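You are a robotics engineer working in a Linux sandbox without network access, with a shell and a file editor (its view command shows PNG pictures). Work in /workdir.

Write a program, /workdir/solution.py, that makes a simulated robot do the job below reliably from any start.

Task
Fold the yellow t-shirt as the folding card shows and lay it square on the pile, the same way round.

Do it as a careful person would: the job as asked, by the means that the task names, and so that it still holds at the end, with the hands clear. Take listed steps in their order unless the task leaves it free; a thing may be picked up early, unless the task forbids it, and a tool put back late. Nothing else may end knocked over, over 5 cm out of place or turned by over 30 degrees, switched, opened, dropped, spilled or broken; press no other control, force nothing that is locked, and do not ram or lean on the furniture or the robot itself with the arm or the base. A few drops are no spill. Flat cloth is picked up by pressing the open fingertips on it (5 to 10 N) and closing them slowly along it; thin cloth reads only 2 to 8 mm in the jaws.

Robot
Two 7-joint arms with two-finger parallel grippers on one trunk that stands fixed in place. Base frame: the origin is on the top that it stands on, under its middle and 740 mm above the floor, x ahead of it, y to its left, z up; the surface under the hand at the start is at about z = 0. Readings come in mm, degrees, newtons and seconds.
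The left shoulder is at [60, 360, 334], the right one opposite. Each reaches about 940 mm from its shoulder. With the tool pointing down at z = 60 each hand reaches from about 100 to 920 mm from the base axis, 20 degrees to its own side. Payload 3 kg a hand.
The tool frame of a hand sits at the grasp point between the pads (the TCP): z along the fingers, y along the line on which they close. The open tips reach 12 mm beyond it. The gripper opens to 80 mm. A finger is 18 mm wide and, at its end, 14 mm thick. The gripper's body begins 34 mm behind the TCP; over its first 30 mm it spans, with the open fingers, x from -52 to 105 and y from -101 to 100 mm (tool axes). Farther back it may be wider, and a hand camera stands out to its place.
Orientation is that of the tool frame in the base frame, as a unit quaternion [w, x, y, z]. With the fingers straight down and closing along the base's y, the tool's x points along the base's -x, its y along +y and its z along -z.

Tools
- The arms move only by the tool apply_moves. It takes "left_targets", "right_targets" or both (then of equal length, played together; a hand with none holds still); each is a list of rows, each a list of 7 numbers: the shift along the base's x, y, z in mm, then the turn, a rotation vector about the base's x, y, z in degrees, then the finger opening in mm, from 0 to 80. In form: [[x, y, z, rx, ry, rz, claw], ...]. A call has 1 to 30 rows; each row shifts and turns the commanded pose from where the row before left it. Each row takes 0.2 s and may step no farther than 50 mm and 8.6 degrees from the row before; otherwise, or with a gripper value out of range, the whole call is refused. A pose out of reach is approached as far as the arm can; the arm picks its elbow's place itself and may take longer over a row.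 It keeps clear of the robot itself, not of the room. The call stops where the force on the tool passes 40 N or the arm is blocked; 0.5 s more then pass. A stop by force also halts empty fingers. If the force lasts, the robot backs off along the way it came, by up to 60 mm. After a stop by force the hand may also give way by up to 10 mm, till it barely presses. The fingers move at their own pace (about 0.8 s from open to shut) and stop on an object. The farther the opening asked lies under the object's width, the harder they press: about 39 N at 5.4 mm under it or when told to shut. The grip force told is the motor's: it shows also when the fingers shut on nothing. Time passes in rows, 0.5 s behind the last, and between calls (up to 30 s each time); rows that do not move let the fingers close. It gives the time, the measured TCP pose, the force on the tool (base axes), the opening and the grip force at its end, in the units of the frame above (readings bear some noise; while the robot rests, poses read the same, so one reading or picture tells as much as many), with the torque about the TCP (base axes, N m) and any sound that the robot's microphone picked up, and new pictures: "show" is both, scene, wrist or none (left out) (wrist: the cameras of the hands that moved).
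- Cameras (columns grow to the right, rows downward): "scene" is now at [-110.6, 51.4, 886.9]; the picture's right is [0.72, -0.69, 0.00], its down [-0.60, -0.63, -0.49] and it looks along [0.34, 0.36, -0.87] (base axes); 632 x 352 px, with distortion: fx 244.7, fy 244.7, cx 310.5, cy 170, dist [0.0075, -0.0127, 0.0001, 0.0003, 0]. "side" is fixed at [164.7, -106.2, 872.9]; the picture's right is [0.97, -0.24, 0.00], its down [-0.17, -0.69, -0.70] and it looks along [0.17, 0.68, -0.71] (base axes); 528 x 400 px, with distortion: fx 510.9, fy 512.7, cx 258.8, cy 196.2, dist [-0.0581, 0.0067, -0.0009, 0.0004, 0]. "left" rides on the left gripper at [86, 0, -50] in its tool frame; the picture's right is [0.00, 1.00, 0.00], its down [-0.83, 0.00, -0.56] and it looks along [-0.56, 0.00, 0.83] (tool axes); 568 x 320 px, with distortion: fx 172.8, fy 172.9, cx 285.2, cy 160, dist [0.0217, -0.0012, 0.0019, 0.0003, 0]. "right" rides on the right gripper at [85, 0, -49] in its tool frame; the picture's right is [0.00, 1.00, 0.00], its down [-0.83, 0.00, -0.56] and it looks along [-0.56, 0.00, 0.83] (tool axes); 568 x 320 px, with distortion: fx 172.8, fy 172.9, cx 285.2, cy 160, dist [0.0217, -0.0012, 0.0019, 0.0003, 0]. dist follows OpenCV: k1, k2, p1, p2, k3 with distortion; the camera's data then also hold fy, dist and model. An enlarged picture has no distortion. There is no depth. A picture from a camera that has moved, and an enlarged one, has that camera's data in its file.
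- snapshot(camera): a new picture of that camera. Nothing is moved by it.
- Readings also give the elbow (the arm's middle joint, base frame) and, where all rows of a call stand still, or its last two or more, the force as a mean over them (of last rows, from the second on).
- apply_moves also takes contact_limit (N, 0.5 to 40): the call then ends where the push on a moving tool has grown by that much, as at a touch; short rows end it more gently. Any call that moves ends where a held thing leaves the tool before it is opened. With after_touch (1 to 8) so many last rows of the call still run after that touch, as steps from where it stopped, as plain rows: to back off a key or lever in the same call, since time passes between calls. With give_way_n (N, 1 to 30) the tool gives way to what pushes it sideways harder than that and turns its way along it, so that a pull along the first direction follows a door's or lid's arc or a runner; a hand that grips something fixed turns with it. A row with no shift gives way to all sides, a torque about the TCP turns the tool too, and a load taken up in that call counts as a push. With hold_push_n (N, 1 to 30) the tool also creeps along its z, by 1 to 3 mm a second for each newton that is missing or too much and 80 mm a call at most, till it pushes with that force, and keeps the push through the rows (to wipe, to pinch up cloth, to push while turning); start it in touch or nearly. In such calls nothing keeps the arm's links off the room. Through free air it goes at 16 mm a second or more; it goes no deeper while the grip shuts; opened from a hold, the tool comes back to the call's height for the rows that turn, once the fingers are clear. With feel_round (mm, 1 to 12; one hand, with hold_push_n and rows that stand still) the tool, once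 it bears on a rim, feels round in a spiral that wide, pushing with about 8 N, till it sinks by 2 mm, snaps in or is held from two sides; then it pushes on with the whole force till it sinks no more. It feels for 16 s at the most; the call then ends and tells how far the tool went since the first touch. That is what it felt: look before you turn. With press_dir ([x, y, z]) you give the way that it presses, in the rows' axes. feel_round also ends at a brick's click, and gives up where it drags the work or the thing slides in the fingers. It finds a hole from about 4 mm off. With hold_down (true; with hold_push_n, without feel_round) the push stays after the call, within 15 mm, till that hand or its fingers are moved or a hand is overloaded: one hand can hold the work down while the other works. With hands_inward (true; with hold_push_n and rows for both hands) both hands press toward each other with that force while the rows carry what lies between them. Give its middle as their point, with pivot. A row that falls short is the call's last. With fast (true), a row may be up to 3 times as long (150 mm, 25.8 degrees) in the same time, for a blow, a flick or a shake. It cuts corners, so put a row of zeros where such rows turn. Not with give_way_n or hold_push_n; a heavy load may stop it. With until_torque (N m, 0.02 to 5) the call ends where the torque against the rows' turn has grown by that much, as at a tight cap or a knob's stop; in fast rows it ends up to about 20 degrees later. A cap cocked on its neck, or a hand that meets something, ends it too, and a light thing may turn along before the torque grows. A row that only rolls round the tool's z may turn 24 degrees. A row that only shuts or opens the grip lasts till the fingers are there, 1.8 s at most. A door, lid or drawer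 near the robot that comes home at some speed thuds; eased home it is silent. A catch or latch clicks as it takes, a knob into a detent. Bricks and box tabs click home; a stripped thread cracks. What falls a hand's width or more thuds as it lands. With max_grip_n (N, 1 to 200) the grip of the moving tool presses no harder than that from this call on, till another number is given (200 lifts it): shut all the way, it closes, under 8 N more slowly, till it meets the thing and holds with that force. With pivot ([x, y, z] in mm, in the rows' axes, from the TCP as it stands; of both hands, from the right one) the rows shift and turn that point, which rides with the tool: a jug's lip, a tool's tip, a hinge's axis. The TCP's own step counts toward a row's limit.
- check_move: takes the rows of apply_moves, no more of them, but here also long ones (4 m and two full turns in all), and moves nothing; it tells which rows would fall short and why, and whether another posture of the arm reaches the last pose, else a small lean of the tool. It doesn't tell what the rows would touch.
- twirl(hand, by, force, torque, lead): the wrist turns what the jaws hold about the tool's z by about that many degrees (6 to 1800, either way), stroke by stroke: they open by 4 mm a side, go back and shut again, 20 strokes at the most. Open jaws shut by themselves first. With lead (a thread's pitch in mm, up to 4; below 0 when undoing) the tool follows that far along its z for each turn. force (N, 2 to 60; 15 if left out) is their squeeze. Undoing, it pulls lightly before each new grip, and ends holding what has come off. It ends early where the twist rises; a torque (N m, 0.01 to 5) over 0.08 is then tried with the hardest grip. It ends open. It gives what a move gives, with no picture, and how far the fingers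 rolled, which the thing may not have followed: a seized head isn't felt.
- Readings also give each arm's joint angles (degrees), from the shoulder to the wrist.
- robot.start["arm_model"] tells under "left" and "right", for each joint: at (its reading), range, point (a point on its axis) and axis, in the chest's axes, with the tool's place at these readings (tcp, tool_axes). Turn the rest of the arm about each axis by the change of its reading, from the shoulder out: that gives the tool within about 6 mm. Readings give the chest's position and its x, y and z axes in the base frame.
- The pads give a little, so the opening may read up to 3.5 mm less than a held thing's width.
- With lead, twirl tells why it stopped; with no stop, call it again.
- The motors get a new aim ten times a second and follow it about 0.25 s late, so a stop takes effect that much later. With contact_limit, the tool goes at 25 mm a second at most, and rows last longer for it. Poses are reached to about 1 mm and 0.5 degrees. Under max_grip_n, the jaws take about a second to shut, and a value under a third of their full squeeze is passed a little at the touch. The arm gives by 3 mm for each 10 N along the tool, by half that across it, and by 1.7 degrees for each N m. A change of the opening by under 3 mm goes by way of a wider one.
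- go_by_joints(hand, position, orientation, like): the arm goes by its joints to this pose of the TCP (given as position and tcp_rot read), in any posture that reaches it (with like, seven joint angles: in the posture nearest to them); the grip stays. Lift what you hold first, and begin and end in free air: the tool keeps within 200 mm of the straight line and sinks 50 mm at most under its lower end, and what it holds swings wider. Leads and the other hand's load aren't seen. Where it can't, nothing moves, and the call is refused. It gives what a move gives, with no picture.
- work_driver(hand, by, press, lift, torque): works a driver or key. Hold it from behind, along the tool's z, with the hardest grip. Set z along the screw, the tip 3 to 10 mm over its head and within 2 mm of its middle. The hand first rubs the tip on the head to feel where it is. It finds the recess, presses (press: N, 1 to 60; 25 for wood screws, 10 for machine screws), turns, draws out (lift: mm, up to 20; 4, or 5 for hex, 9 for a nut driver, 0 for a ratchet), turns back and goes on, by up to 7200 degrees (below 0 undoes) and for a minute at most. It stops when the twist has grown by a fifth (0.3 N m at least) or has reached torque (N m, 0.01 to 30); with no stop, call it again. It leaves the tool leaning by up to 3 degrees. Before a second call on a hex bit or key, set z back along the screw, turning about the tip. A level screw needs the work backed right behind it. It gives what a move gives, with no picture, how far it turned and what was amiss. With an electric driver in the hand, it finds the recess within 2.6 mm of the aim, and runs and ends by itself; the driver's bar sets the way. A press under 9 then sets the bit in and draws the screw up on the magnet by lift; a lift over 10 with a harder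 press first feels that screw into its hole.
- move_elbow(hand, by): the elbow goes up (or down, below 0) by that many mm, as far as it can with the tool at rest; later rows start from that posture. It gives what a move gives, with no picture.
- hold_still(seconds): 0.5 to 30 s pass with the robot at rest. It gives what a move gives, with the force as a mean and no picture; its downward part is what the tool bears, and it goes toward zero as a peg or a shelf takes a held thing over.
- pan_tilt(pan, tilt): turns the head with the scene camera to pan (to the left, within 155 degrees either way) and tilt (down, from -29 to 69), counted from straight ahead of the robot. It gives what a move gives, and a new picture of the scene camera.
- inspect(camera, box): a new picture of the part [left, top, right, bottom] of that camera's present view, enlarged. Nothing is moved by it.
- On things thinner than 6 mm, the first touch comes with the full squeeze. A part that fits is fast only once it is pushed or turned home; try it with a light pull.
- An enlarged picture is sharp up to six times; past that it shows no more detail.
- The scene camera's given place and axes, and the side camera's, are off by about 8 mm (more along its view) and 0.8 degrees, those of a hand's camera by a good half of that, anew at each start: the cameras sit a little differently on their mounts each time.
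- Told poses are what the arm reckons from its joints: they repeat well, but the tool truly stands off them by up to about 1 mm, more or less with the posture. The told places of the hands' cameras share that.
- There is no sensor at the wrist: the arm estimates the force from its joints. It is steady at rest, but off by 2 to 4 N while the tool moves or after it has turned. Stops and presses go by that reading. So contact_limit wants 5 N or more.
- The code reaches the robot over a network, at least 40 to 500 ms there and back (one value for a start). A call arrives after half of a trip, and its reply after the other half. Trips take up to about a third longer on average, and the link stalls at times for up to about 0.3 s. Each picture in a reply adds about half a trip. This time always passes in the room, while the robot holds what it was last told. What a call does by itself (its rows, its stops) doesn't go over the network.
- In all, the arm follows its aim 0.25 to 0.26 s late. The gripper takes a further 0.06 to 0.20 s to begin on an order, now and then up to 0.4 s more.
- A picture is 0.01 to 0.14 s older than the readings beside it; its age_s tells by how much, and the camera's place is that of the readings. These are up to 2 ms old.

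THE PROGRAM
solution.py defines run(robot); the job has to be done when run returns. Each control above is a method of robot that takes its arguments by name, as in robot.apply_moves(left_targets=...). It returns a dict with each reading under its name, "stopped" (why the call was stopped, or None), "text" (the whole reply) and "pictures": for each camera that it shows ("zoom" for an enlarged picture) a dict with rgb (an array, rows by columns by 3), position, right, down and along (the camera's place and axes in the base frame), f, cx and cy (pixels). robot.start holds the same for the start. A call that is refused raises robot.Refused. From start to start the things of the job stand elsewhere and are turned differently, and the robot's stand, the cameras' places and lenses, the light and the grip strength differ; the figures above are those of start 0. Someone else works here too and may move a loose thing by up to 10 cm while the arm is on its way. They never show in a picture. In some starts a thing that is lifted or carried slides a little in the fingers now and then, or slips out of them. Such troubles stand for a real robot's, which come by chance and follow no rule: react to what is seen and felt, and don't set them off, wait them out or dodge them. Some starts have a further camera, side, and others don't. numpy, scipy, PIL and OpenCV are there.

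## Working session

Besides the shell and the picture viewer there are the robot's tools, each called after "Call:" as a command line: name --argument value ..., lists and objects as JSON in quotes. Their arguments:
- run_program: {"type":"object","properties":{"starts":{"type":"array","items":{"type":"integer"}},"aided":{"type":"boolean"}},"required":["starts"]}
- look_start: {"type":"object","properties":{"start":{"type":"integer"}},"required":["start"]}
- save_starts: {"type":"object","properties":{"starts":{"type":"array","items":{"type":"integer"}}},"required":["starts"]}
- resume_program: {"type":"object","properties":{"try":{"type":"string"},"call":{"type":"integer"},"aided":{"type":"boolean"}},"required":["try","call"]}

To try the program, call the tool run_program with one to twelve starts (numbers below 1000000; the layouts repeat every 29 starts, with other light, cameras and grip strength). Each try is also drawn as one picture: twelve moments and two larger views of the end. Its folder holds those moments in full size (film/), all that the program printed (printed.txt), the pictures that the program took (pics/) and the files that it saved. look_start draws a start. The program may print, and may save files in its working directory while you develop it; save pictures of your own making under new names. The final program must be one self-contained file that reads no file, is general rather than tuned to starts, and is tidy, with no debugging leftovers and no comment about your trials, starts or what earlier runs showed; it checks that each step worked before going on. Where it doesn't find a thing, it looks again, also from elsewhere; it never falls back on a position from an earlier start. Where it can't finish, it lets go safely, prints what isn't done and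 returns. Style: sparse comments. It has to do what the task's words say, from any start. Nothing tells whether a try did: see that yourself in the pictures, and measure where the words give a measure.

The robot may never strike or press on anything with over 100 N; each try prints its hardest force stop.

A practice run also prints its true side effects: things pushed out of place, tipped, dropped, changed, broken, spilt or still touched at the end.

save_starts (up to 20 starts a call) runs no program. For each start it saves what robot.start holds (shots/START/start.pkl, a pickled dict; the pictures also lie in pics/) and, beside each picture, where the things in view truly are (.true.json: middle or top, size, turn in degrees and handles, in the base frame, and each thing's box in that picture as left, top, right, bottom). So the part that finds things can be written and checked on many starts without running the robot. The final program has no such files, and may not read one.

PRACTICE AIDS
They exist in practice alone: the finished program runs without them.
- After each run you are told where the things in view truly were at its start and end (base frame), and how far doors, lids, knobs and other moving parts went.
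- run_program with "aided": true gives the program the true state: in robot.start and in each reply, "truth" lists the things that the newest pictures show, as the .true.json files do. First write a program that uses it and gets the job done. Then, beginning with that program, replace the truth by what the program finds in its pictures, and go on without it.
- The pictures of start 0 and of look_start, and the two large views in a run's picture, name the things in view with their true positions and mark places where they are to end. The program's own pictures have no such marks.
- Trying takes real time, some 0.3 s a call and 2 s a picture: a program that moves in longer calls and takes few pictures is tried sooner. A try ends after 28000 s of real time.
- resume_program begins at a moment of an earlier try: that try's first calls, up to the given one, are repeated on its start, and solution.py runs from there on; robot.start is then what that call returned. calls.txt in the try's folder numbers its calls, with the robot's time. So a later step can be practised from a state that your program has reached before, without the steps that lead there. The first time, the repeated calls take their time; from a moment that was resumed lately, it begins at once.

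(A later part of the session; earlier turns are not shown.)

```bash
cd /workdir && cat src/b_plan.py
```

```text
# ---------------------------------------------------------------- plans

class Pinch:
    """A place to pinch: `edge` lies on the rim of the cloth and `out` points away from the cloth there.

    The hand leans so that the outer finger gets under the rim while the inner one stands on the cloth."""

    def __init__(self, hand, edge, out, yaw, depth=34, spare=4, height=16, lean=3, push=8):
        self.hand, self.edge, self.out, self.depth, self.height, self.push = hand, edge, out, depth, height, push
        self.gap, self.lean, self.yaw = depth + spare, -lean * out, nearest(bearing(out) - 90, yaw, 180)

    @property
    def spot(self):
        return self.edge - self.depth * self.out

    def between(self, inward=0.0):
        return self.spot + self.out * self.gap / 2 * (1 - inward)

    def above(self, z, aside):
        return eased(self.hand, self.between() + [0, aside * SIDE[self.hand]], z, self.yaw, self.lean)

    def down(self, inward=0.0):
        return eased(self.hand, self.between(inward), self.height, self.yaw, self.lean, about=self.out)


def approach(pinches):
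    legs = [{p.hand: p.above(z, aside) for p in pinches} for z, aside in ((200, 40 * (len(pinches) - 1)), (65, 0))]
    return legs + [{p.hand: p.down(inward) for p in pinches} for inward in (0, 1)]


def flip_legs(shirt, lane, hem, sleeve):
    """Lifts one side of the shirt, lays the shirt down on its other face along `lane` and tucks that side back in."""
    (u0, u1), (v0, v1) = shirt.local(np.array([hem.spot, sleeve.spot]))
    span, rise = np.hypot(u1 - u0, v1 - v0) - 1, v1 - v0
    short = 214 - v1

    def leg(frame, places, lean=0):
        return {p.hand: eased(p.hand, frame.at(u, v), z, p.yaw + frame.angle - shirt.angle, lean * frame.v)
                for p, (u, v, z) in zip((hem, sleeve), places)}

    def hanging(share, v, z, lean, tilt):
        frame = Frame(shirt.at(200, 0) * (1 - share) + lane.at(200, 0) * share,
                      shirt.angle + share * (lane.angle - shirt.angle), shirt.side).moved(-200, 0)
        drop = rise * (1 - tilt)
        return leg(frame, [(u1 - np.sqrt(span ** 2 - drop ** 2), v, z - drop), (u1, v, z)], lean)

    def tucking(va, za, vb, zb):
        length = min(u1 - u0, np.sqrt(span ** 2 - (va - vb) ** 2 - (za - zb) ** 2))
        return leg(lane.moved(u1, -105, 5 * lane.side), [(u0 - u1, va, za), (u0 - u1 + length, vb, zb)])

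    return [hanging(.1, 160, 115, 0, .35), hanging(.45, 135, 260, 10, .7), hanging(.85, 195, 375, 25, .7),
            hanging(1, 270, 425, 30, .55), hanging(1, 220, 410, 30, .4), hanging(1, 80, 335 - short, 23, .4),
            hanging(1, -105, 175 - short, 11, .4), tucking(0, 57, 0, 165 - short),
            tucking(35, 50, 60 - short / 2, 105 - short / 2), tucking(73, 26, 121 - short, 32)]


def fold_legs(pinches, goals, heights, leans):
    """Carries each pinch in a low arch to its goal, with the fingers trailing."""
    legs = []
    for s in (.1, .25, .4, .5, .6, .75, .88, 1):
        legs.append({})
        for p, goal, height, lean in zip(pinches, goals, heights, leans):
            way = goal - p.spot
            z = 18 + (height - 18) * s + .7 * np.linalg.norm(way) * min(s, 1 - s)
            legs[-1][p.hand] = eased(p.hand, p.spot + s * way, z, p.yaw, -unit(way) * lean * np.clip((s - .15) / .6, 0, 1))
    return legs


def arch_legs(pinches, ways, arch):
    """Carries two pinches side by side through stations of (distance along their ways, height, trailing lean)."""
    legs = []
    for far, z, lean in arch:
        legs.append({})
        for p, way in zip(pinches, ways):
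            apart = SIDE[p.hand] * heading(nearest(bearing(way) + 90, 90, 180)) * min(7, far / 15)
            legs[-1][p.hand] = eased(p.hand, p.spot + far * way, z, p.yaw, -lean * unit(way) - apart)
    return legs


def hem_legs(pinches, goals):
    far = np.mean([np.linalg.norm(goal - p.spot) for p, goal in zip(pinches, goals)])
    lean, z, brush = TUNE.get('hem', (15, 50, 45))
    return arch_legs(pinches, [(goal - p.spot) / far for p, goal in zip(pinches, goals)],
                     [(12, 55, 0), (70, 115, 2), (.47 * far, .5 * far, 5), (far - 100, 125, .6 * lean), (far - 50, 88, .9 * lean), (far, z, lean), (far + brush, z - 5, lean)])


def turning_legs(pinches, way, hanging):
    """Lifts the open end till the packet stands on its fold, and lays it down on its other face."""
    far = hanging + TUNE.get('taut', 45)
    lean, z, brush = TUNE.get('turn', (15, 50, 50))
    return arch_legs(pinches, [way] * 2, [(0, 60, 0), (0, 130, 0), (5, hanging + 20, 0), (55, hanging + 5, .2 * lean), (.55 * far, .8 * hanging, .5 * lean),
                                          (far - 50, 85, .8 * lean), (far, z, lean), (far + brush, z - 5, lean)])


def sliding_legs(start, goal, by, yaw, spots, floor):
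    def leg(share, z):
        frame = Frame(start.origin + share * (goal.origin - start.origin), start.angle + share * by)
        return {h: eased(h, frame.at(u, 0), z, yaw + share * by) if z > 150 else pose(frame.at(u, 0), z, yaw + share * by) for h, u in spots.items()}
    return [leg(0, z) for z in (200, floor + 70)] + [leg(share, floor + 24) for share in np.linspace(0, 1, 7)]


def flipping_lane(shirt):
    """Where the shirt is turned over: about where it lies, but within the reach of both arms."""
    x, y = shirt.at(230, 0)
    if y > 370:
        return Frame([x - 18, y + 10], 87, shirt.side).moved(-225, 0)
    if shirt.side > 0:
        return Frame([x + 36, y + 5], 3, shirt.side).moved(-225, 0)
    levels = [0, 100, 200, 300]
    middle = [x + np.interp(y, levels, [28, 46, 40, 46]), y + np.interp(y, levels, [10, -10, -25, -45])]
    return Frame(middle, 2, shirt.side).moved(-225, 0)


def folding_place(home):
    """The hem's place nearest to the shirt's first one at which the left hand still gets down beside its base."""
    if home[1] > 370:
        return Frame(home + [-172, 14], -22)
    y = max(165, home[1] - 108)
    return Frame([min(home[0] - 148, 46 + np.sqrt(268 ** 2 - (y - 285) ** 2)), y], 0)


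def pulling_way(pile):
    """The direction in which the bundle is drawn on to the pile: from the front right, but clear of the left arm's base."""
    for angle in np.arange(np.clip(pile.angle + 140, 0, np.interp(pile.origin[0], [270, 420], [132, 112])), 90, -2):
        if np.linalg.norm(pile.origin + 85 * heading(angle) - SHOULDER[LEFT][:2]) > 225 or pile.origin[1] > SHOULDER[LEFT][1]:
            return heading(angle)
    return heading(90)


def rim_along(frame, size, way):
    """Distance from the middle of a box to its rim in that direction."""
    return np.min(size / 2 / np.maximum(np.abs([way @ frame.u, way @ frame.v]), 1e-6))


def leading_pinch(bundle, size, angle):
    """Pinch through all layers at the rim that leads, `angle` from the collar's direction."""
    angle -= np.interp(angle, [100, 120], [10, 4.5])
    way = heading(bundle.angle + angle)
    corner = np.clip((angle - 112) / 25, 0, 1)
    out = heading(bundle.angle + 90 + corner * (angle - 90))
    depth = 48 + 2 * corner
    spot = bundle.origin + way * (rim_along(bundle, size, way) - depth / (way @ out))
    return Pinch(LEFT, spot + depth * out, out, bundle.angle, depth, spare=8, height=22, lean=9, push=12)


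def drawing_legs(bundle, pile, size, pinch, way):
    """Draws the bundle over the edge of the pile, with its leading part lifted."""
    goal = pile.at(*bundle.local(pinch.spot))
    goal, yaw = goal + np.interp(way @ pile.u, [-.7, -.3], [22, 17]) * heading(bearing(way) - 5), pinch.yaw + nearest(pile.angle - bundle.angle, 0, 360)
    rim = pile.origin - way * rim_along(pile, size, way)
    stations = [(pinch.spot + 10 * way, 70), (rim + 10 * way, 130), (goal - 115 * way, 145), (goal - 40 * way, 110), (goal, 72)]
    return [{LEFT: eased(LEFT, xy, z, yaw if i else pinch.yaw)} for i, (xy, z) in enumerate(stations)]
```

```bash
cd /workdir && cat src/c_arms.py
```

```text
# ---------------------------------------------------------------- moving

class Arms:
    def __init__(self, robot):
        self.robot, self.now = robot, robot.start
        self.gap = dict.fromkeys(HANDS, 80.0)
        self.widest = 375.0
        if LEFT not in robot.start['pictures']: robot.start['pictures'].update(robot.snapshot(camera=LEFT)['pictures'])  # dbg

    def pose(self, hand):
        return np.array(self.now[hand + '_position'], float), Rotation.from_quat(np.roll(self.now[hand + '_tcp_rot'], -1)).as_matrix()

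    def holds(self, hand):
        return 1.3 < self.now[hand + '_finger_gap'] < 20

    def heed(self, reply):
        self.now = reply
        TUNE['elbow'] = max(TUNE.get('elbow', 0), reply['left_elbow'][1])  # dbg
        if reply['stopped'] or 'short by' in reply['text']:  # dbg
            note('!!', [l[:230] for l in self.now['text'].split('\n') if 'short' in l or 'stopped' in l], *[(self.now[h + '_position'], self.now[h + '_joint angles']) for h in HANDS])  # dbg
        if reply['stopped']:
            raise Stopped(reply['stopped'])

    def play(self, rows, **options):
        for first in range(0, len(next(iter(rows.values()))), 30):
            targets = {h + '_targets': [[float(x) for x in row] for row in r[first:first + 30]] for h, r in rows.items()}
            self.heed(self.robot.apply_moves(**targets, **options))

    def move(self, legs, length=45.0, within=15):
        rows = steps({h: self.pose(h) for h in legs[0]}, legs, length)
        self.play({h: [[*row, self.gap[h]] for row in rows[h]] for h in rows})
        if any(np.linalg.norm(self.pose(h)[0] - legs[-1][h][0]) > within for h in rows):
            raise Trouble('a pose is out of reach')

    def grip(self, hands, gap, rows=2, **options):
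        self.gap.update(dict.fromkeys(hands, gap))
        self.play({h: [[0] * 6 + [gap]] * rows for h in hands}, **options)

    def shift(self, hands, by, length=45.0):
        self.move([{h: (self.pose(h)[0] + by, self.pose(h)[1]) for h in hands}], length)

    def rise(self, hands, z=200, away=(0, 0)):
        """Up and upright, moving `away` and a little apart once the fingers are clear."""
        legs = [{}, {}]
        for h in hands:
            place, axes = self.pose(h)
            if place[2] < z - 10:
                aside = np.add(away, [0, 35 * SIDE[h] * (len(hands) - 1)])
                for leg, share, height in zip(legs, (.3, 1), (max(place[2], .6 * z), z)):
                    leg[h] = eased(h, place[:2] + share * aside, height, yaw_of(axes))
        if legs[0]:
            self.move(legs, within=z / 2.5)

    def travel(self, hand, legs):
        """Goes to the first of the legs, in a posture that suits them all."""
        goal, swing = legs[0][hand], best_swing(hand, legs, self.widest)[1]
        over = eased(hand, goal[0][:2] + [40, 60 * SIDE[hand]], 380, yaw_of(goal[1]))
        for stations in ([goal], [over, goal]):
            try:
                for place, axes in stations:
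                    self.heed(self.robot.go_by_joints(
                        hand=hand, position=place.tolist(), like=posture(hand, (place, axes), swing).tolist(),
                        orientation=np.roll(Rotation.from_matrix(axes).as_quat(), 1).tolist()))
                return
            except self.robot.Refused as e:
                note('!! refused', hand, e, place, self.now[hand + '_joint angles'])  # dbg
        raise Trouble(f'the {hand} arm finds no way')

    def park_right(self):
        place = pose([400, -430], 400, 0)
        if np.linalg.norm(self.pose(RIGHT)[0] - place[0]) > 30:
            self.travel(RIGHT, [{RIGHT: place}])

    def look(self, xy, yaw=0):
        """A picture from straight above the place."""
        self.rise(HANDS)
        self.park_right()
        if self.gap[LEFT] < 60:
            self.grip([LEFT], 80)
        xy = np.array([np.clip(xy[0], 245, 480), xy[1]])
        self.travel(LEFT, [{LEFT: eased(LEFT, xy + 57 * heading(yaw), 400, yaw, -25 * heading(yaw))}])
        height, width = self.robot.start['pictures'][LEFT]['rgb'].shape[:2]
        box = [int(share * size) for share, size in zip((.27, .08, .73, .78), (width, height) * 2)]
        reply = self.robot.inspect(camera=LEFT, box=box)
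        spy(reply)  # dbg
        return reply['pictures']['zoom']

    def press(self, pinches):
        """Lowers the open fingertips till the arm gives as much as their push should make it."""
        aim = {p.hand: p.height for p in pinches}
        for _ in range(6):
            lack = {p.hand: np.clip(GIVE * p.push + aim[p.hand] - self.pose(p.hand)[0][2], 0, 5) for p in pinches}
            if max(lack.values()) < .5:
                break
            aim = {h: aim[h] - lack[h] for h in aim}
            self.play({h: [[0, 0, -lack[h] / 2, 0, 0, 0, self.gap[h]]] * 2 for h in aim})
        if TUNE.get('press'): note('  press', _, [self.pose(h)[0][2] for h in aim], [self.pose(h)[0][2] - aim[h] for h in aim], [self.now[h + '_contact_force'][2] for h in aim])  # dbg

    def pinch(self, pinches):
        """Presses the open fingertips on the cloth and shuts them along it, the inner one staying where it is."""
        for _ in range(3):
            self.gap.update({p.hand: p.gap for p in pinches})
            self.move(approach(pinches)[1:3])
            with suppress(Stopped):
                self.press(pinches)
            self.gap.update({p.hand: 0 for p in pinches})
            for _ in range(3):
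                with suppress(Stopped):
                    gaps = [self.now[p.hand + '_finger_gap'] for p in pinches]
                    self.play({p.hand: [[*(-p.out * gap / 6), 0, 0, 0, 0, gap * left / 3] for left in (2, 1, 0)] + [[0] * 7, [0, 0, 8, 0, 0, 0, 0]]
                               for p, gap in zip(pinches, gaps)})
                    break
            note(' shut', [self.now[p.hand + '_finger_gap'] for p in pinches])  # dbg
            pinches = [p for p in pinches if not self.holds(p.hand)]
            if not pinches:
                return
            self.play({p.hand: [[*(p.out * p.gap / 4), 0, 0, 0, 0, p.gap * part] for part in (.5, 1)] for p in pinches})
            for p in pinches:
                p.depth, p.gap, p.push = p.depth + 3, min(p.gap + 7, 80), p.push + 2
        raise Trouble('the fingers get no hold of the cloth')
```

```bash
cd /workdir && cat src/e_job.py src/dev.py
```

```text
# ---------------------------------------------------------------- the job

class Job:
    def __init__(self, robot):
        self.robot, self.arms = robot, Arms(robot)
        self.cloth = self.home = self.pile = self.size = self.picture = None
        self.error = np.zeros(6)

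    def find(self, colour, z, area, guess):
        """Looks down at the guess, then further afield, and once more from right above what it finds."""
        for place in [guess] + [np.array([400.0, y]) for y in (0, 300, 550, -200) if y < self.arms.widest + 200]:
            for _ in range(3):
                self.picture = self.arms.look(place)
                found = patch(self.picture, self.error, colour, z)
                if found.area < area / 4:
                    break
                if np.linalg.norm(found.middle - place) < 60 and found.area > area:
                    return found
                place = found.middle
        raise Trouble('the shirt is not to be seen' if colour is yellow else 'the pile is not to be seen')

    def see_shirt(self, guess, z):
        self.cloth = self.find(yellow, z, 15e3, guess)
        return self.cloth

    def see_pile(self, guess):
        self.pile, self.size = pile_frame(self.find(red, 35, 25e3, guess))
        self.arms.widest = max(375, self.pile.origin[1] + 60)
        note('pile', self.pile.origin, self.pile.angle, self.size)  # dbg

    def survey(self):
        def glimpse(colour, z, otherwise):
            best = max((patch(p, np.zeros(6), colour, z, 4) for p in self.robot.start['pictures'].values()), key=lambda p: p.area)
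            return best.middle if best.area > 8e3 else otherwise
        self.arms.rise(HANDS, 370)
        middle = self.see_shirt(glimpse(yellow, 2, np.array([430.0, 100])), 3).middle
        first = self.picture
        self.error = mount_error([first, self.arms.look(middle + [20, -40], -180), self.arms.look(middle + [-40, 140])])
        self.cloth = patch(first, self.error, yellow, 3)
        self.home = spread_frame(self.cloth).at(230, 0)
        self.see_pile(glimpse(red, 35, middle + [-130, 350]))

    def take(self, pinches, legs):
        for p in sorted(pinches, key=lambda p: p.hand):
            self.arms.travel(p.hand, approach(pinches) + legs)
        self.arms.pinch(pinches)

    def let_go(self, hands, gap, way):
        self.arms.grip(hands, gap)
        self.arms.shift(hands, way, 25)

    def flip(self):
        shirt = spread_frame(self.cloth)
        (_, length), (_, span) = self.cloth.bounds(shirt)
        lane = flipping_lane(shirt)
        near, far = HANDS[::shirt.side]
        up = np.interp(np.linalg.norm(shirt.at(18, 150) - SHOULDER[near][:2]), [265, 285], [30, 18]) if abs(lane.angle) < 45 else 25
        side, = self.cloth.rim(shirt, [up + 10])[1]
        top, = self.cloth.rim(shirt, [.79 * span], across=False)[1]
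        note('spread', shirt.origin, shirt.angle, length, span, side, top, self.cloth.area)  # dbg
        hem = Pinch(near, shirt.at(up, side), shirt.v, 0 if abs(lane.angle) < 45 else 180, lean=0, push=5)
        sleeve = Pinch(far, shirt.at(top, .79 * span), unit(shirt.u + .85 * shirt.v), 0)
        legs = flip_legs(shirt, lane, hem, sleeve)
        self.take([hem, sleeve], legs)
        self.arms.move(legs[:4], 35)
        self.arms.move(legs[4:], 25)
        self.let_go(HANDS, 50, [*(5 * lane.v), 70])
        self.arms.rise(HANDS, away=(30, 0))
        self.see_shirt(lane.at(225, 0), 4)
        return lane

    def fold_side(self, lane):
        cloth, frame = self.cloth, half_frame(self.cloth, lane)
        u, v = frame.local(cloth.points)
        side, tip = cloth.rim(frame, [25])[1, 0], np.percentile(v[u > 270], 99.8)
        note('half', frame.origin, frame.angle, u.max(), cloth.rim(frame, [25, 120, 220])[1], u[(u > 270) & (v > tip - 10)].mean(), tip, 'collar', np.mean(np.percentile(v[u > u.max() - 14], [0, 100])))  # dbg
        near, far = HANDS[::frame.side]
        pinches = [Pinch(near, frame.at(np.percentile(u[np.abs(v - side + 20) < 20], .3) + 18, side), frame.v, frame.angle + 180 * (abs(lane.angle) > 45), 32, lean=0, push=5),
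                   Pinch(far, frame.at(u[(u > 270) & (v > tip - 10)].mean(), tip), frame.v, frame.angle, 36)]
        creases = self.size[1] + np.array(TUNE.get('crease', [12, 18]))
        goals = [p.spot - 2 * (frame.local(p.spot)[1] - crease) * frame.v for p, crease in zip(pinches, creases)]
        legs = fold_legs(pinches, goals, (45, 55), (30, 40))
        self.take(pinches, legs)
        self.arms.move(legs, 25)
        self.let_go(HANDS, 70, [*(-20 * frame.v), 50])
        self.arms.rise(HANDS, away=(30, 0))
        self.see_shirt(frame.at(225, 90), 10)
        return frame.angle

    def slide(self, start, goal, spots, floor=0, period=90):
        """Turns and shifts the shirt with open fingertips pressed on it at `spots` ({hand: u})."""
        least, hands = nearest(goal.angle - start.angle, 0, 360), list(spots)
        azimuth = bearing((start.origin + goal.origin) / 2 - SHOULDER[LEFT][:2])
        plans = [sliding_legs(start, goal, 1.025 * by, nearest(start.angle, azimuth - 45 - by / 2, period) + more, spots, floor)
                 for by in (least, least - np.copysign(360, least)) if abs(by) < 215 for more in (0, -period, period)]
        legs = min(plans, key=lambda plan: best_swing(LEFT, plan, self.arms.widest)[0])
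        for hand in hands:
            self.arms.travel(hand, legs)
            self.arms.gap[hand] = 80
        self.arms.move(legs[1:3])
        self.arms.grip(hands, 80, 4, hold_push_n=9)
        rows = steps(legs[2], legs[3:], 14)
        self.arms.play({h: [[*row, 80] for row in rows[h]] for h in hands}, hold_push_n=9)
        self.arms.shift(hands, [0, 0, 50])

    def corners(self, frame, end, **manner):
        """Pinches at the corners of the hem (end 0) or of the shoulders (end 1)."""
        way = frame.u * (2 * end - 1)
        sides = self.cloth.rim(frame, [self.cloth.bounds(frame)[0, end] - (2 * end - 1) * 45])[:, 0]
        places = sides.mean() + max(np.ptp(sides) / 2 - 18, 72) * np.array([1, -1])
        rims = self.cloth.rim(frame, places, across=False)[end]
        return [Pinch(h, frame.at(u, v), way, frame.angle - 90 * SIDE[h], **manner) for h, u, v in zip(HANDS, rims, places)]

    def carry_over(self, pinches, legs):
        """The fingers open on the last leg and brush the edge flat."""
        hands = [p.hand for p in pinches]
        self.take(pinches, legs)
        self.arms.move(legs[:-1], 22)
        self.arms.grip(hands, 36)
        self.arms.move(legs[-1:], 14, 40)

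    def fold_hem(self, angle):
        strip, (length, width) = box_frame(self.cloth, angle)
        note('strip', strip.origin, strip.angle, length, width, np.diff(self.cloth.rim(strip, [-200, -100, 0, 100, 170]), axis=0))  # dbg
        goal = folding_place(self.home).moved(length / 2, 0)
        for _ in range(2):
            if abs(strip.angle) < 35 and np.linalg.norm(strip.at(14 - length / 2, 75) - SHOULDER[LEFT][:2]) > 252:
                break
            self.slide(strip, goal, {LEFT: 0}, period=180)
            strip, (length, width) = box_frame(self.see_shirt(goal.origin, 10), goal.angle)
            note('slid', goal.local(strip.origin), strip.angle - goal.angle, length, width, np.diff(self.cloth.rim(strip, [-200, -100, 0, 100, 170]), axis=0))  # dbg
        depth = TUNE.get('hdeep', 34)
        pinches = self.corners(self.cloth.aligned(strip, .03, .45, (.5, .5)), 0, depth=depth, spare=6, lean=2, push=6)
        upper = self.cloth.aligned(strip, .5, .92, (.5, .5))
        left, right = (p.edge for p in self.corners(upper, 1))
        middle, across = (left + right) / 2 - (TUNE.get('short', 48) + depth) * upper.u, np.linalg.norm(pinches[0].spot - pinches[1].spot)
        self.carry_over(pinches, hem_legs(pinches, [middle + SIDE[h] * across / 2 * upper.v for h in HANDS]))
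        self.arms.rise(HANDS, away=-30 * strip.u)
        self.see_shirt(strip.at(100, 0), 18)
        return upper.angle

    def turn_over(self, angle):
        packet, (length, width) = box_frame(self.cloth, angle)
        note('packet', packet.origin, packet.angle, length, width, np.diff(self.cloth.bounds(packet)).T)  # dbg
        beyond = np.linalg.norm(packet.at(length / 2, -width / 2) - SHOULDER[RIGHT][:2]) - 800
        if beyond > 0:
            nearer = Frame(packet.origin - (beyond + 40) * heading(45), 0)
            self.slide(packet, nearer, {LEFT: 0})
            packet, (length, width) = box_frame(self.see_shirt(nearer.origin, 18), 0)
            note('nearer', packet.origin, packet.angle, length, width)  # dbg
        depth = TUNE.get('deep', 70)
        pinches = self.corners(packet, 1, depth=depth, spare=8, height=22, lean=TUNE.get('tlean', 5), push=10)
        hanging = length / 2 + np.mean([packet.local(p.spot)[0] for p in pinches])
        self.carry_over(pinches, turning_legs(pinches, -packet.u, hanging))
        self.arms.rise(HANDS, away=60 * packet.u)
        self.see_shirt(packet.at(-100, 0), 18)
        return packet.angle + 180

    def stack(self, angle):
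        bundle, size = box_frame(self.cloth, angle)
        note('bundle', bundle.origin, bundle.angle, size, np.diff(self.cloth.bounds(bundle)).T)  # dbg
        self.see_pile(self.pile.origin)
        pile, way = self.pile, pulling_way(self.pile)
        ready = Frame(pile.origin - way * (2 * rim_along(pile, self.size, way) + 122), pile.angle)
        for _ in range(3):
            if abs(nearest(bundle.angle - ready.angle, 0, 360)) < 5 and np.linalg.norm(bundle.origin - ready.origin) < 30:
                break
            self.slide(bundle, ready, {LEFT: 0})
            bundle, size = box_frame(self.see_shirt(ready.origin, 18), ready.angle)
            note('ready', ready.local(bundle.origin), bundle.angle - ready.angle, size, np.diff(self.cloth.bounds(bundle)).T, 'alpha', bearing(way) - pile.angle)  # dbg
        pinch = leading_pinch(bundle, size, bearing(way) - pile.angle)
        legs = drawing_legs(bundle, pile, self.size, pinch, way)
        self.take([pinch], legs)
        self.arms.move(legs, 18)
        place, axes = self.arms.pose(LEFT)
        self.arms.move([{LEFT: (np.r_[place[:2], 64], axes)}], 10)
        note('lower', self.arms.now['left_contact_force'])  # dbg
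        self.arms.gap[LEFT] = 50
        self.arms.play({LEFT: [[*(pinch.out * 6), 0, 0, 0, 0, gap] for gap in (22, 36, 50)] + [[0] * 6 + [50]] * 2})
        self.arms.shift([LEFT], [0, 0, 40], 25)
        self.arms.rise([LEFT], away=(100, -60))
        placed, size = box_frame(self.see_shirt(pile.origin, 58), pile.angle)
        note('placed', pile.local(placed.origin), placed.angle - pile.angle, size, self.cloth.bounds(pile))  # dbg


def run(robot):
    job = Job(robot)
    setup(job)  # dbg
    try:
        job.survey()
        job.stack(job.turn_over(job.fold_hem(job.fold_side(job.flip()))))
        after(job)  # dbg
    except Trouble as trouble:
        print('Not done:', trouble)
        note('TROUBLE', trouble)  # dbg
TUNE = {}
def setup(job): pass
def after(job): pass
def _fmt(x):
    if isinstance(x, np.ndarray): x = x.tolist()
    if isinstance(x, (list, tuple)): return '[' + ' '.join(map(_fmt, x)) + ']'
    if isinstance(x, (float, np.floating)): return f'{x:.1f}' if abs(x) < 20 else f'{x:.0f}'
    return str(x)
def note(*a):
    with open('log.txt', 'a') as f: print(*map(_fmt, a), file=f)
def spy(reply):
    for t in reply.get('truth', []):
        if t['name'] == 'yellow t-shirt': note('  top', t['top_z'])
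        if t['name'] == 'yellow t-shirt' and t['top_z'] > 50 and t['lies_open'] < .4: TUNE['truth'] = t
```

```bash
cd /workdir && cat src/d_see.py; echo ------; cat r1.py lid.py v1.py; echo ------; cat mock.py; echo -----; cat l3.sh lv.sh vs.py va.py rs.py ed.py
```

```text
# ---------------------------------------------------------------- seeing

def yellow(rgb):
    r, g, b = np.moveaxis(rgb.astype(float), -1, 0)
    return (r > 1.7 * b + 10) & (g > .55 * r) & (g > 1.45 * b) & (r > 40)


def red(rgb):
    r, g, b = np.moveaxis(rgb.astype(float), -1, 0)
    return (r > 1.7 * g + 5) & (r > 1.3 * b) & (g < 1.45 * b + 5) & (r > 35)


class Camera:
    """The camera that took a picture, corrected by `error`: a shift and a turn in its own axes."""

    def __init__(self, picture, error):
        axes = np.transpose([picture[a] for a in ('right', 'down', 'along')])
        self.place, self.axes = picture['position'] + axes @ error[:3], axes @ turn(error[3:])
        self.f, self.centre = picture['f'], np.array([picture['cx'], picture['cy']])

    def pixels(self, points):
        rays = (points - self.place) @ self.axes
        return self.centre + self.f * rays[..., :2] / np.maximum(rays[..., 2:], 1e-3)

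    def points(self, pixels, z):
        rays = np.c_[(pixels - self.centre) / self.f, np.ones(len(pixels))] @ self.axes.T
        return self.place + rays * (z - self.place[2]) / rays[:, 2:]


def largest(mask):
    """The outline of the largest blob of a mask, and that blob filled."""
    mask = cv2.morphologyEx(cv2.morphologyEx(mask.astype(np.uint8), cv2.MORPH_OPEN, np.ones((3, 3))), cv2.MORPH_CLOSE, np.ones((3, 3)))
    outline = max(cv2.findContours(mask, cv2.RETR_EXTERNAL, cv2.CHAIN_APPROX_NONE)[0], key=cv2.contourArea, default=np.zeros((1, 1, 2), np.int32))
    return outline[:, 0], cv2.drawContours(np.zeros_like(mask), [outline], -1, 1, -1)


def mount_error(pictures):
    """How the camera sits on the hand, from pictures of the spread shirt: its outline must be the same in all."""
    outlines, masks = zip(*[largest(yellow(p['rgb'])) for p in pictures])
    outlines = [o[np.all((o > 3) & (o < np.array(m.shape[::-1]) - 4), axis=1)][::3] for o, m in zip(outlines, masks)]
    inside = gaussian_filter(cv2.distanceTransform(masks[0], cv2.DIST_L2, 5) - cv2.distanceTransform(1 - masks[0], cv2.DIST_L2, 5), 1.5)
    usual = np.array([4, 4, 5, .4, .4, .4])

    def misfit(x):
        points = np.vstack([Camera(p, x * usual).points(o, 3) for p, o in zip(pictures[1:], outlines[1:])])
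        return np.r_[map_coordinates(inside, Camera(pictures[0], x * usual).pixels(points).T[::-1], order=1, output=float, mode='nearest') - .6, 2 * x]
    fit = least_squares(misfit, least_squares(misfit, np.zeros(6), loss='soft_l1').x, loss='cauchy')
    note('mount', fit.x * usual, np.percentile(np.abs(misfit(np.zeros(6))), [50, 90]), np.percentile(np.abs(fit.fun), [50, 90]))  # dbg
    return fit.x * usual if np.median(np.abs(fit.fun)) < 1 and np.abs(fit.x).max() < 5 else np.zeros(6)


def patch(picture, error, colour, z, cell=1.5):
    """The largest patch of that colour, seen on a level plane at height z, as a grid of points."""
    xs, ys = np.meshgrid(np.arange(60, 860, cell), np.arange(-600, 1050, cell), indexing='ij')
    pixels = np.clip(Camera(picture, error).pixels(np.stack([xs, ys, np.full_like(xs, z)], -1)), -9, 9999).astype(np.float32)
    mask = largest(colour(cv2.remap(np.ascontiguousarray(picture['rgb']), pixels, None, cv2.INTER_LINEAR)))[1] > 0
    return Patch(np.stack([xs[mask], ys[mask]], 1), cell)


class Patch:
    def __init__(self, points, cell):
        self.points, self.area = points, len(points) * cell ** 2

    @property
    def middle(self):
        return self.points.mean(0)

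    def rim(self, frame, places, across=True):
        """Lowest and highest v at each u of `places`, or lowest and highest u at each v."""
        along, other = frame.local(self.points)[::1 if across else -1]
        bands = [other[np.abs(along - place) < 5] for place in places]
        if min(map(len, bands)) == 0:
            raise Trouble('the shirt has not the shape that it should have')
        return np.array([np.percentile(band, [.3, 99.7]) for band in bands]).T

    def bounds(self, frame):
        return np.percentile(frame.local(self.points), [.2, 99.8], axis=1).T

    def squared(self, angle, side=1, spread=20):
        """A frame about its middle, turned from `angle` so that the box around the patch is smallest."""
        frames = [Frame(self.middle, angle + by, side) for by in np.arange(-spread, spread + 1)]
        sample = Patch(self.points[::7], 1)
        return min(frames, key=lambda f: np.prod(np.diff(np.percentile(f.local(sample.points), [1.5, 98.5], axis=1), axis=0)))

    def aligned(self, frame, first, last, weights):
        """The frame turned along the side edges (weighted low v, high v), between two shares of the length."""
        for _ in range(2):
            places = np.interp(np.linspace(first, last, 14), [0, 1], self.bounds(frame)[0])
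            line = np.dot(weights, self.rim(frame, places))
            slope = np.median([(line[j] - line[i]) / (places[j] - places[i]) for i in range(14) for j in range(i + 4, 14)])
            frame = frame.moved(0, 0, frame.side * np.degrees(np.arctan(slope)))
        return frame


def spread_frame(cloth):
    """Frame of the spread shirt, from the middle of its hem; v points to the side that the arms can lift best."""
    def hem_length(frame):
        u = frame.local(cloth.points)[0]
        return np.sum(u < np.percentile(u, .05) + 10)
    frame = max((Frame(cloth.middle, angle, 1 if cloth.middle[1] < -50 else -1) for angle in range(-40, 41, 2)), key=hem_length)
    frame = cloth.aligned(frame, .06, .45, (.5, .5))
    start = cloth.bounds(frame)[0, 0]
    return frame.moved(start, cloth.rim(frame, start + np.arange(30, 200, 20)).mean())


def half_frame(cloth, lane):
    """Frame of the shirt with one side folded in, from the hem's end of that fold."""
    frame = cloth.aligned(lane, .09, .82, (1, 0))
    start = cloth.bounds(frame)[0, 0]
    return frame.moved(start, np.median(cloth.rim(frame, start + np.arange(40, 380, 20))[0]))


def box_frame(cloth, angle):
    """Frame about the middle of a folded shirt, and its length and width."""
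    frame = cloth.aligned(cloth.squared(angle), .12, .8, (.5, .5))
    (start, end), _ = cloth.bounds(frame)
    low, high = np.median(cloth.rim(frame, np.linspace(start + 25, end - 45, 9)), axis=1)
    return frame.moved((start + end) / 2, (low + high) / 2), np.array([end - start, high - low])


def pile_frame(pile):
    """Frame of the top shirt of the pile, with u towards the end where the shoulders slope away from the collar."""
    def filled(frame):
        u = frame.local(pile.points)[0]
        return np.sum(u > u.max() - 20)
    square = pile.squared(0, spread=45)
    return box_frame(pile, min((square.moved(0, 0, by) for by in (0, 90, 180, -90)), key=filled).angle)
------
def resume(robot, error, pile):
    job = Job(robot); job.error = np.array(error, float); job.arms.gap = {h: robot.start[h + '_finger_gap'] for h in HANDS}
    job.pile = Frame(pile, 0); job.size = np.array([212., 174]); job.arms.widest = max(375, pile[1] + 60); return job
def corners(job):
    if 'truth' in TUNE: note('corners', [np.round(job.pile.local(np.array(c[:2]))) for c in TUNE['truth']['corners']], 'elbow', TUNE['elbow'])
def after(job): corners(job)
LT = [[322, 438, 332, 556, 63, 291], [404, 523, 299, 581, 118, 282], [527, 264, 288, 567, -270, 326], [613, 110, 295, 486, -324, 340], [556, 414, 331, 648, -92, 268], [638, 213, 340, 488, -179, 326], [457, 492, 249, 556, -13, 283], [429, 535, 342, 602, 94, 261], [491, 173, 308, 507, -196, 247], [388, 548, 274, 551, 99, 340], [623, 220, 267, 478, -212, 296], [614, 288, 236, 535, -239, 246], [572, 278, 342, 623, -204, 288], [550, 260, 342, 566, -274, 314], [431, 472, 342, 484, 29, 325], [609, 296, 302, 618, -284, 336], [520, 223, 261, 496, -260, 252], [670, 52, 270, 502, -447, 265], [408, 457, 251, 539, 18, 283], [372, 467, 260, 606, -21, 311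], [342, 445, 306, 530, -22, 325], [467, 483, 298, 484, 31, 342], [588, 286, 326, 612, -229, 236], [612, 246, 328, 530, -228, 275], [620, 211, 330, 545, -280, 328], [506, 405, 340, 554, -77, 328], [651, 164, 316, 527, -431, 278], [450, 531, 342, 519, 35, 337], [410, 450, 286, 561, 58, 308]]
def lid(robot): return int(np.argmin(np.abs(np.array(LT) - (list(robot.start['left_position']) + list(robot.start['right_position']))).sum(1)))
V = {1: (45, 54), 21: (55, 62), 6: (45, 54), 14: (55, 62), 27: (35, 54), 25: (55, 54), 4: (45, 62), 2: (35, 46), 8: (45, 54), 17: (55, 62), 0: (35, 54), 7: (45, 62)}
def setup(job):
    TUNE['short'], TUNE['deep'] = V[lid(job.robot)]; note('tune', TUNE['short'], TUNE['deep'])
------
import pickle
exec(open('off.py').read())
for f in 'b_plan c_arms d_see e_job dev'.split(): exec(open(f'src/{f}.py').read())
note = lambda *a: None
mount_error = lambda p: np.zeros(6)
_patch = patch
def patch(p, *a): return _patch(p, *a) if p else J[0].truth
J = []
def poly(f, P):
    P = np.array([f.at(*p) for p in P]); m = np.zeros((600, 1100), np.uint8)
    cv2.fillPoly(m, [np.round(np.stack([P[:, 1] + 600, P[:, 0]], 1) / 1.5).astype(np.int32)], 1); i, j = np.nonzero(m)
    return Patch(np.stack([i * 1.5, j * 1.5 - 600], 1), 1.5)
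HALF = [(0, 166), (266, 166), (258, 204), (346, 252), (411, 140), (440, 66), (452, 55), (435, 0)]
FOLD = [(-110, -91), (-110, 91), (85, 91), (110, 55), (95, 0), (110, -55), (85, -91)]
class Mock:
    class Refused(Exception): pass
    def __init__(s, n):
        s.W = layout(n); s.start = pickle.load(open(f'shots/{n}/start.pkl', 'rb')); s.q = {h: np.array(s.start[h + '_joint angles']) for h in HANDS}
        s.M = {}; s.stage = 'survey'; s.lean = {}
    def check(s, hands, kind):
        Sp = {h: spheres(h, s.q[h]) for h in HANDS}; M = {'arms': (dist(*Sp.values()) - 22, 0)}
        for h in hands:
            M.update(single(s.W, h, [s.q[h]], 0))
        for k, (v, _) in M.items():
            if v < s.M.setdefault(s.stage, {}).get(k + kind, 1e9): s.M[s.stage][k + kind] = v
    def reply(s):
        r = dict(stopped=None, text='', left_elbow=[0,0,0], left_contact_force=[0,0,0], right_contact_force=[0,0,0])
        for h in HANDS:
            p, R, _, _ = chain(h, s.q[h]); r.update({h + '_position': p.tolist(), h + '_tcp_rot': np.roll(Rotation.from_matrix(R).as_quat(), 1), h + '_finger_gap': 4., h + '_joint angles': s.q[h]})
        return r
    def apply_moves(s, **k):
        T = {h: k[h + '_targets'] for h in HANDS if h + '_targets' in k}; G = {h: chain(h, s.q[h])[:2] for h in T}
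        for i in range(len(next(iter(T.values())))):
            for h in T:
                r = np.array(T[h][i]); assert np.linalg.norm(r[:3]) <= 50 and np.linalg.norm(r[3:6]) <= 8.6 and 0 <= r[6] <= 80, r
                G[h] = G[h][0] + r[:3], turn(r[3:6]) @ G[h][1]; s.q[h] = follow(h, s.q[h], G[h], 3)
                e = np.linalg.norm(chain(h, s.q[h])[0] - G[h][0])
                if e > 4: s.M.setdefault(s.stage, {})[h[0] + 'reach'] = -e
                if G[h][0][2] < 25: s.lean[s.stage + h[0]] = max(s.lean.get(s.stage + h[0], 0), round(np.degrees(np.arccos(min(1, -G[h][1][2, 2])))))
            s.check(T, '')
        return s.reply()
    def go_by_joints(s, hand, position, orientation, like):
        q0 = s.q[hand]
        for t in np.linspace(0, 1, 12): s.q[hand] = q0 + (np.array(like) - q0) * t; s.check([hand], 'J')
        e = np.linalg.norm(chain(hand, s.q[hand])[0] - position)
        if e > 3: s.M.setdefault(s.stage, {})[hand[0] + 'ik'] = -e
        return s.reply()
    def inspect(s, **k): return dict(pictures=dict(zoom=None))
Arms.press = lambda s, p: None
class Dry(Job):
    def find(s, colour, z, area, guess):
        s.picture = s.arms.look(guess); W = s.robot.W
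        return poly(W['pile'], FOLD) if colour is red else s.truth
    def survey(s):
        J[:] = [s]
        s.truth = poly(s.robot.W['shirt'], HALF + [(u, -v) for u, v in HALF[::-1]]); super().survey()
    def flip(s):
        s.robot.stage = 'flip'; s.f = f = flipping_lane(spread_frame(s.cloth)); s.f = f = f.moved(0, -105, 1 * f.side)
        s.truth = poly(f, [(0, 0), (0, 268), (266, 259), (258, 296), (335, 339), (411, 232), (452, 147), (435, 92), (452, 37), (430, 0)]); return super().flip()
    def fold_side(s, lane):
        s.robot.stage = 'side'; s.shape = [(-225, -92), (-225, 92), (200, 92), (227, 55), (210, 0), (227, -55), (200, -92)]; s.f = s.f.moved(225, 92)
        s.truth = poly(s.f, s.shape); return super().fold_side(lane)
    def slide(s, a, b, k, *f, **o):
        st = s.robot.stage; s.robot.stage += 'S'; super().slide(a, b, k, *f, **o); s.robot.stage = st; s.f = b; s.truth = poly(b, s.shape)
        P = s.truth.points[::20]; m = room(s.robot.W, np.c_[P, np.zeros((len(P), 2))])
        for k, v in m.items(): s.robot.M[st + 'S']['cloth' + k] = v
    def take(s, pinches, legs, *a):
        super().take(pinches, legs, *a)
        if s.robot.stage == 'sleeve': s.truth = poly(s.f, [(0, 0), (0, 268), (266, 259), (390, 255), (411, 232), (452, 147), (435, 92), (452, 37), (430, 0)])
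        if s.robot.stage == 'hem': s.f = s.f.moved(108, 0); s.shape = FOLD; s.truth = poly(s.f, FOLD)
        if s.robot.stage == 'turn': s.shape = FOLD; s.truth = poly(s.f.moved(-100, 0, 180), FOLD)
        if s.robot.stage == 'stack': s.truth = poly(s.robot.W['pile'], FOLD); s.alpha = bearing(pulling_way(s.pile)) - s.pile.angle
    def fold_hem(s, a): s.robot.stage = 'hem'; return super().fold_hem(a)
    def turn_over(s, a): s.robot.stage = 'turn'; return super().turn_over(a)
    def stack(s, a): s.robot.stage = 'stack'; return super().stack(a)
if __name__ == '__main__':
    for n in map(int, sys.argv[1:]):
        r = Mock(n); j = Dry(r); j.survey(); j.stack(j.turn_over(j.fold_hem(j.fold_side(j.flip()))))
        print(n, r.W['o'], 'a', round(j.alpha), {k: v for k, v in r.lean.items() if v > 5}, ' | '.join(st + ' ' + ' '.join(f'{k}={v:.0f}' for k, v in M.items() if v < 14) for st, M in r.M.items() if min(M.values()) < 14))
-----
for d in $(ls -d runs/$1_start* | sort -V); do echo "== ${d#*start} $(grep -v "${2:-TROUBLE}" $d/log.txt | sed 's/(the readings.*one//; s/the force on the tool passed its limit//' | cut -c1-${3:-200} | tr '\n' '|' | tr -s ' ' | sed 's/\.0\b//g; s/| /|/g')"; done
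d=$(ls -d runs/* | tail -1); cat $d/log.txt; python va.py ${d#runs/} $@
import sys
from vz import *
# usage: vs.py RUN starts 'stage,stage' cols px ; stages: half strip bundle ready placed after (last look before that log line)
def yc(p,z):
    r_,g,b=np.moveaxis(p['rgb'].astype(float),-1,0); m=((r_>1.7*b+10)&(g>.55*r_)&(g>1.45*b)&(r_>40)).astype(np.uint8)
    n,l,st,ce=cv2.connectedComponentsWithStats(m); k=1+st[1:,4].argmax(); j,i=st[k,0]+st[k,2]/2,st[k,1]+st[k,3]/2
    ray=p['along']+p['right']*(j-p['cx'])/p['f']+p['down']*(i-p['cy'])/p['f']; return p['position']+ray*(z-p['position'][2])/ray[2]
Z=dict(packet=18,nearer=18,sleeve=6,half=4,strip=10,bundle=18,ready=18,placed=58,after=58)
ims=[];lab=[];px=int(sys.argv[5])
for d in runs(sys.argv[1]):
    s=d.split('start')[1]
    if sys.argv[2]!='all' and s not in sys.argv[2].split(','): continue
    v=[load(f) for f in sorted(glob.glob(d+'/pics/*zoom.png'))]; at={}; k=-1
    for l in open(d+'/log.txt'):
        w=l.split()[0]
        if w in('top','look'): k+=1; t=l.split()[1]
        else: at[w]=(k,t if k>=0 else '')
    for st in sys.argv[3].split(','):
        if st not in at: ims.append(np.zeros((9,9,3),np.uint8)); lab.append(''); continue
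        p=v[at[st][0]]; z=Z.get(st,58); c=yc(p,z); hf=140 if st in('strip','bundle','ready','packet','nearer') else 160
        if st in('strip','half','sleeve') and 'full' not in sys.argv: c=c+([130,0,0] if c[1]<380 else [0,130,0]); hf=120 if st=="strip" else 190
        elif st in('strip','half','sleeve'): hf=240
        ims.append(top(p,c[0]-hf,c[0]+hf,c[1]-hf,c[1]+hf,res=2*hf/px,z=z,grid=0)); lab.append(f'{s} {st} {at[st][1]}')
sheet(ims,'pics/s.png',int(sys.argv[4]),labels=lab)
import sys
from vz import *
exec(open('vs.py').read().split("Z=dict")[0].split("# usage")[1].split("\n",1)[1])
# usage: va.py RUNDIR idx,z,half ... : top views of the zoom pictures
d='runs/'+sys.argv[1]; v=[load(f) for f in sorted(glob.glob(d+'/pics/*zoom.png'))]; ims=[];lab=[]
for a in sys.argv[4:]:
    k,z,hf=map(int,a.split(',')); p=v[k]; c=yc(p,z); px=int(sys.argv[3])
    ims.append(top(p,c[0]-hf,c[0]+hf,c[1]-hf,c[1]+hf,res=2*hf/px,z=z,grid=0)); lab.append(a)
sheet(ims,'pics/s.png',int(sys.argv[2]),labels=lab)
# usage: rs.py RUNDIR 'code'  -> builds a resume probe
import sys,re,os
L=open(f'runs/{sys.argv[1]}/log.txt').read()
e=re.search(r'mount \[(.*?)\]',L)[1].split(); p=re.search(r'pile \[(.*?)\]',L)[1].split()
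open('p1.py','w').write(f"def run(robot):\n    job = resume(robot, [{','.join(e)}], [{','.join(p)}]); A = job.arms\n    try:\n        "+sys.argv[2].replace('\n','\n        ')+"\n        after(job)\n    except Trouble as e: print(e); note('TROUBLE', e)\n")
os.system('sh mk.sh r1.py p1.py')
def sub(f,a,b):
    f=f if '.' in f else 'src/'+[x for x in ('a_geom','b_plan','c_arms','d_see','e_job','dev') if x.startswith(f)][0]+'.py'
    s=open(f).read(); assert a in s,(f,a); open(f,'w').write(s.replace(a,b,1))
def cut(f,a,b,new):
    f=f if '.' in f else 'src/'+[x for x in ('a_geom','b_plan','c_arms','d_see','e_job','dev') if x.startswith(f)][0]+'.py'
    s=open(f).read(); i=s.index(a); j=s.index(b,i+1) if b else len(s); open(f,'w').write(s[:i]+new+s[j:])
```

```bash
cd /workdir && ls runs | tail -40; cat m2.py; ls start0/pics; cat start0/pics/000_scene.json
```

```text
036_start14
036_start17
036_start19
036_start2
036_start21
036_start25
036_start3
036_start4
036_start8
036_start9
037_start1
037_start12
037_start13
037_start14
037_start17
037_start2
037_start20
037_start23
037_start25
037_start26
037_start4
037_start8
038_start25
039_start25
040_start25
041_start25
042_start0
042_start1
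042_start14
042_start17
042_start2
042_start21
042_start25
042_start27
042_start4
042_start6
042_start7
042_start8
043_start0
044_start9
exec(open('mock.py').read().split("if __name__")[0])
n, st, h = int(sys.argv[1]), sys.argv[2], sys.argv[3]
r = Mock(n); c = r.check; last = [None]
def check(hands, kind):
    c(hands, kind)
    if r.stage == st and h in hands and (last[0] is None or np.abs(r.q[h] - last[0]).max() > int(sys.argv[4])):
        last[0] = r.q[h]; p, R, P, _ = chain(h, r.q[h]); print(kind or ' ', r.q[h], p, round(np.degrees(np.arccos(min(1, -R[2, 2])))), P[3])
r.check = check
j = Dry(r); j.survey(); j.stack(j.turn_over(j.fold_hem(j.fold_side(j.flip()))))
000_left.json
000_left.png
000_right.json
000_right.png
000_scene.json
000_scene.png
000_side.json
000_side.png
{"position": [-110.6, 51.4, 886.9], "right": [0.7212, -0.6928, 0.0], "down": [-0.6024, -0.6272, -0.4937], "along": [0.342, 0.356, -0.8696], "f": 244.7, "cx": 310.5, "cy": 170.0, "fy": 244.7, "dist": [0.0075, -0.0127, 0.0001, 0.0003, 0], "model": "radial", "age_s": 0.031}
```

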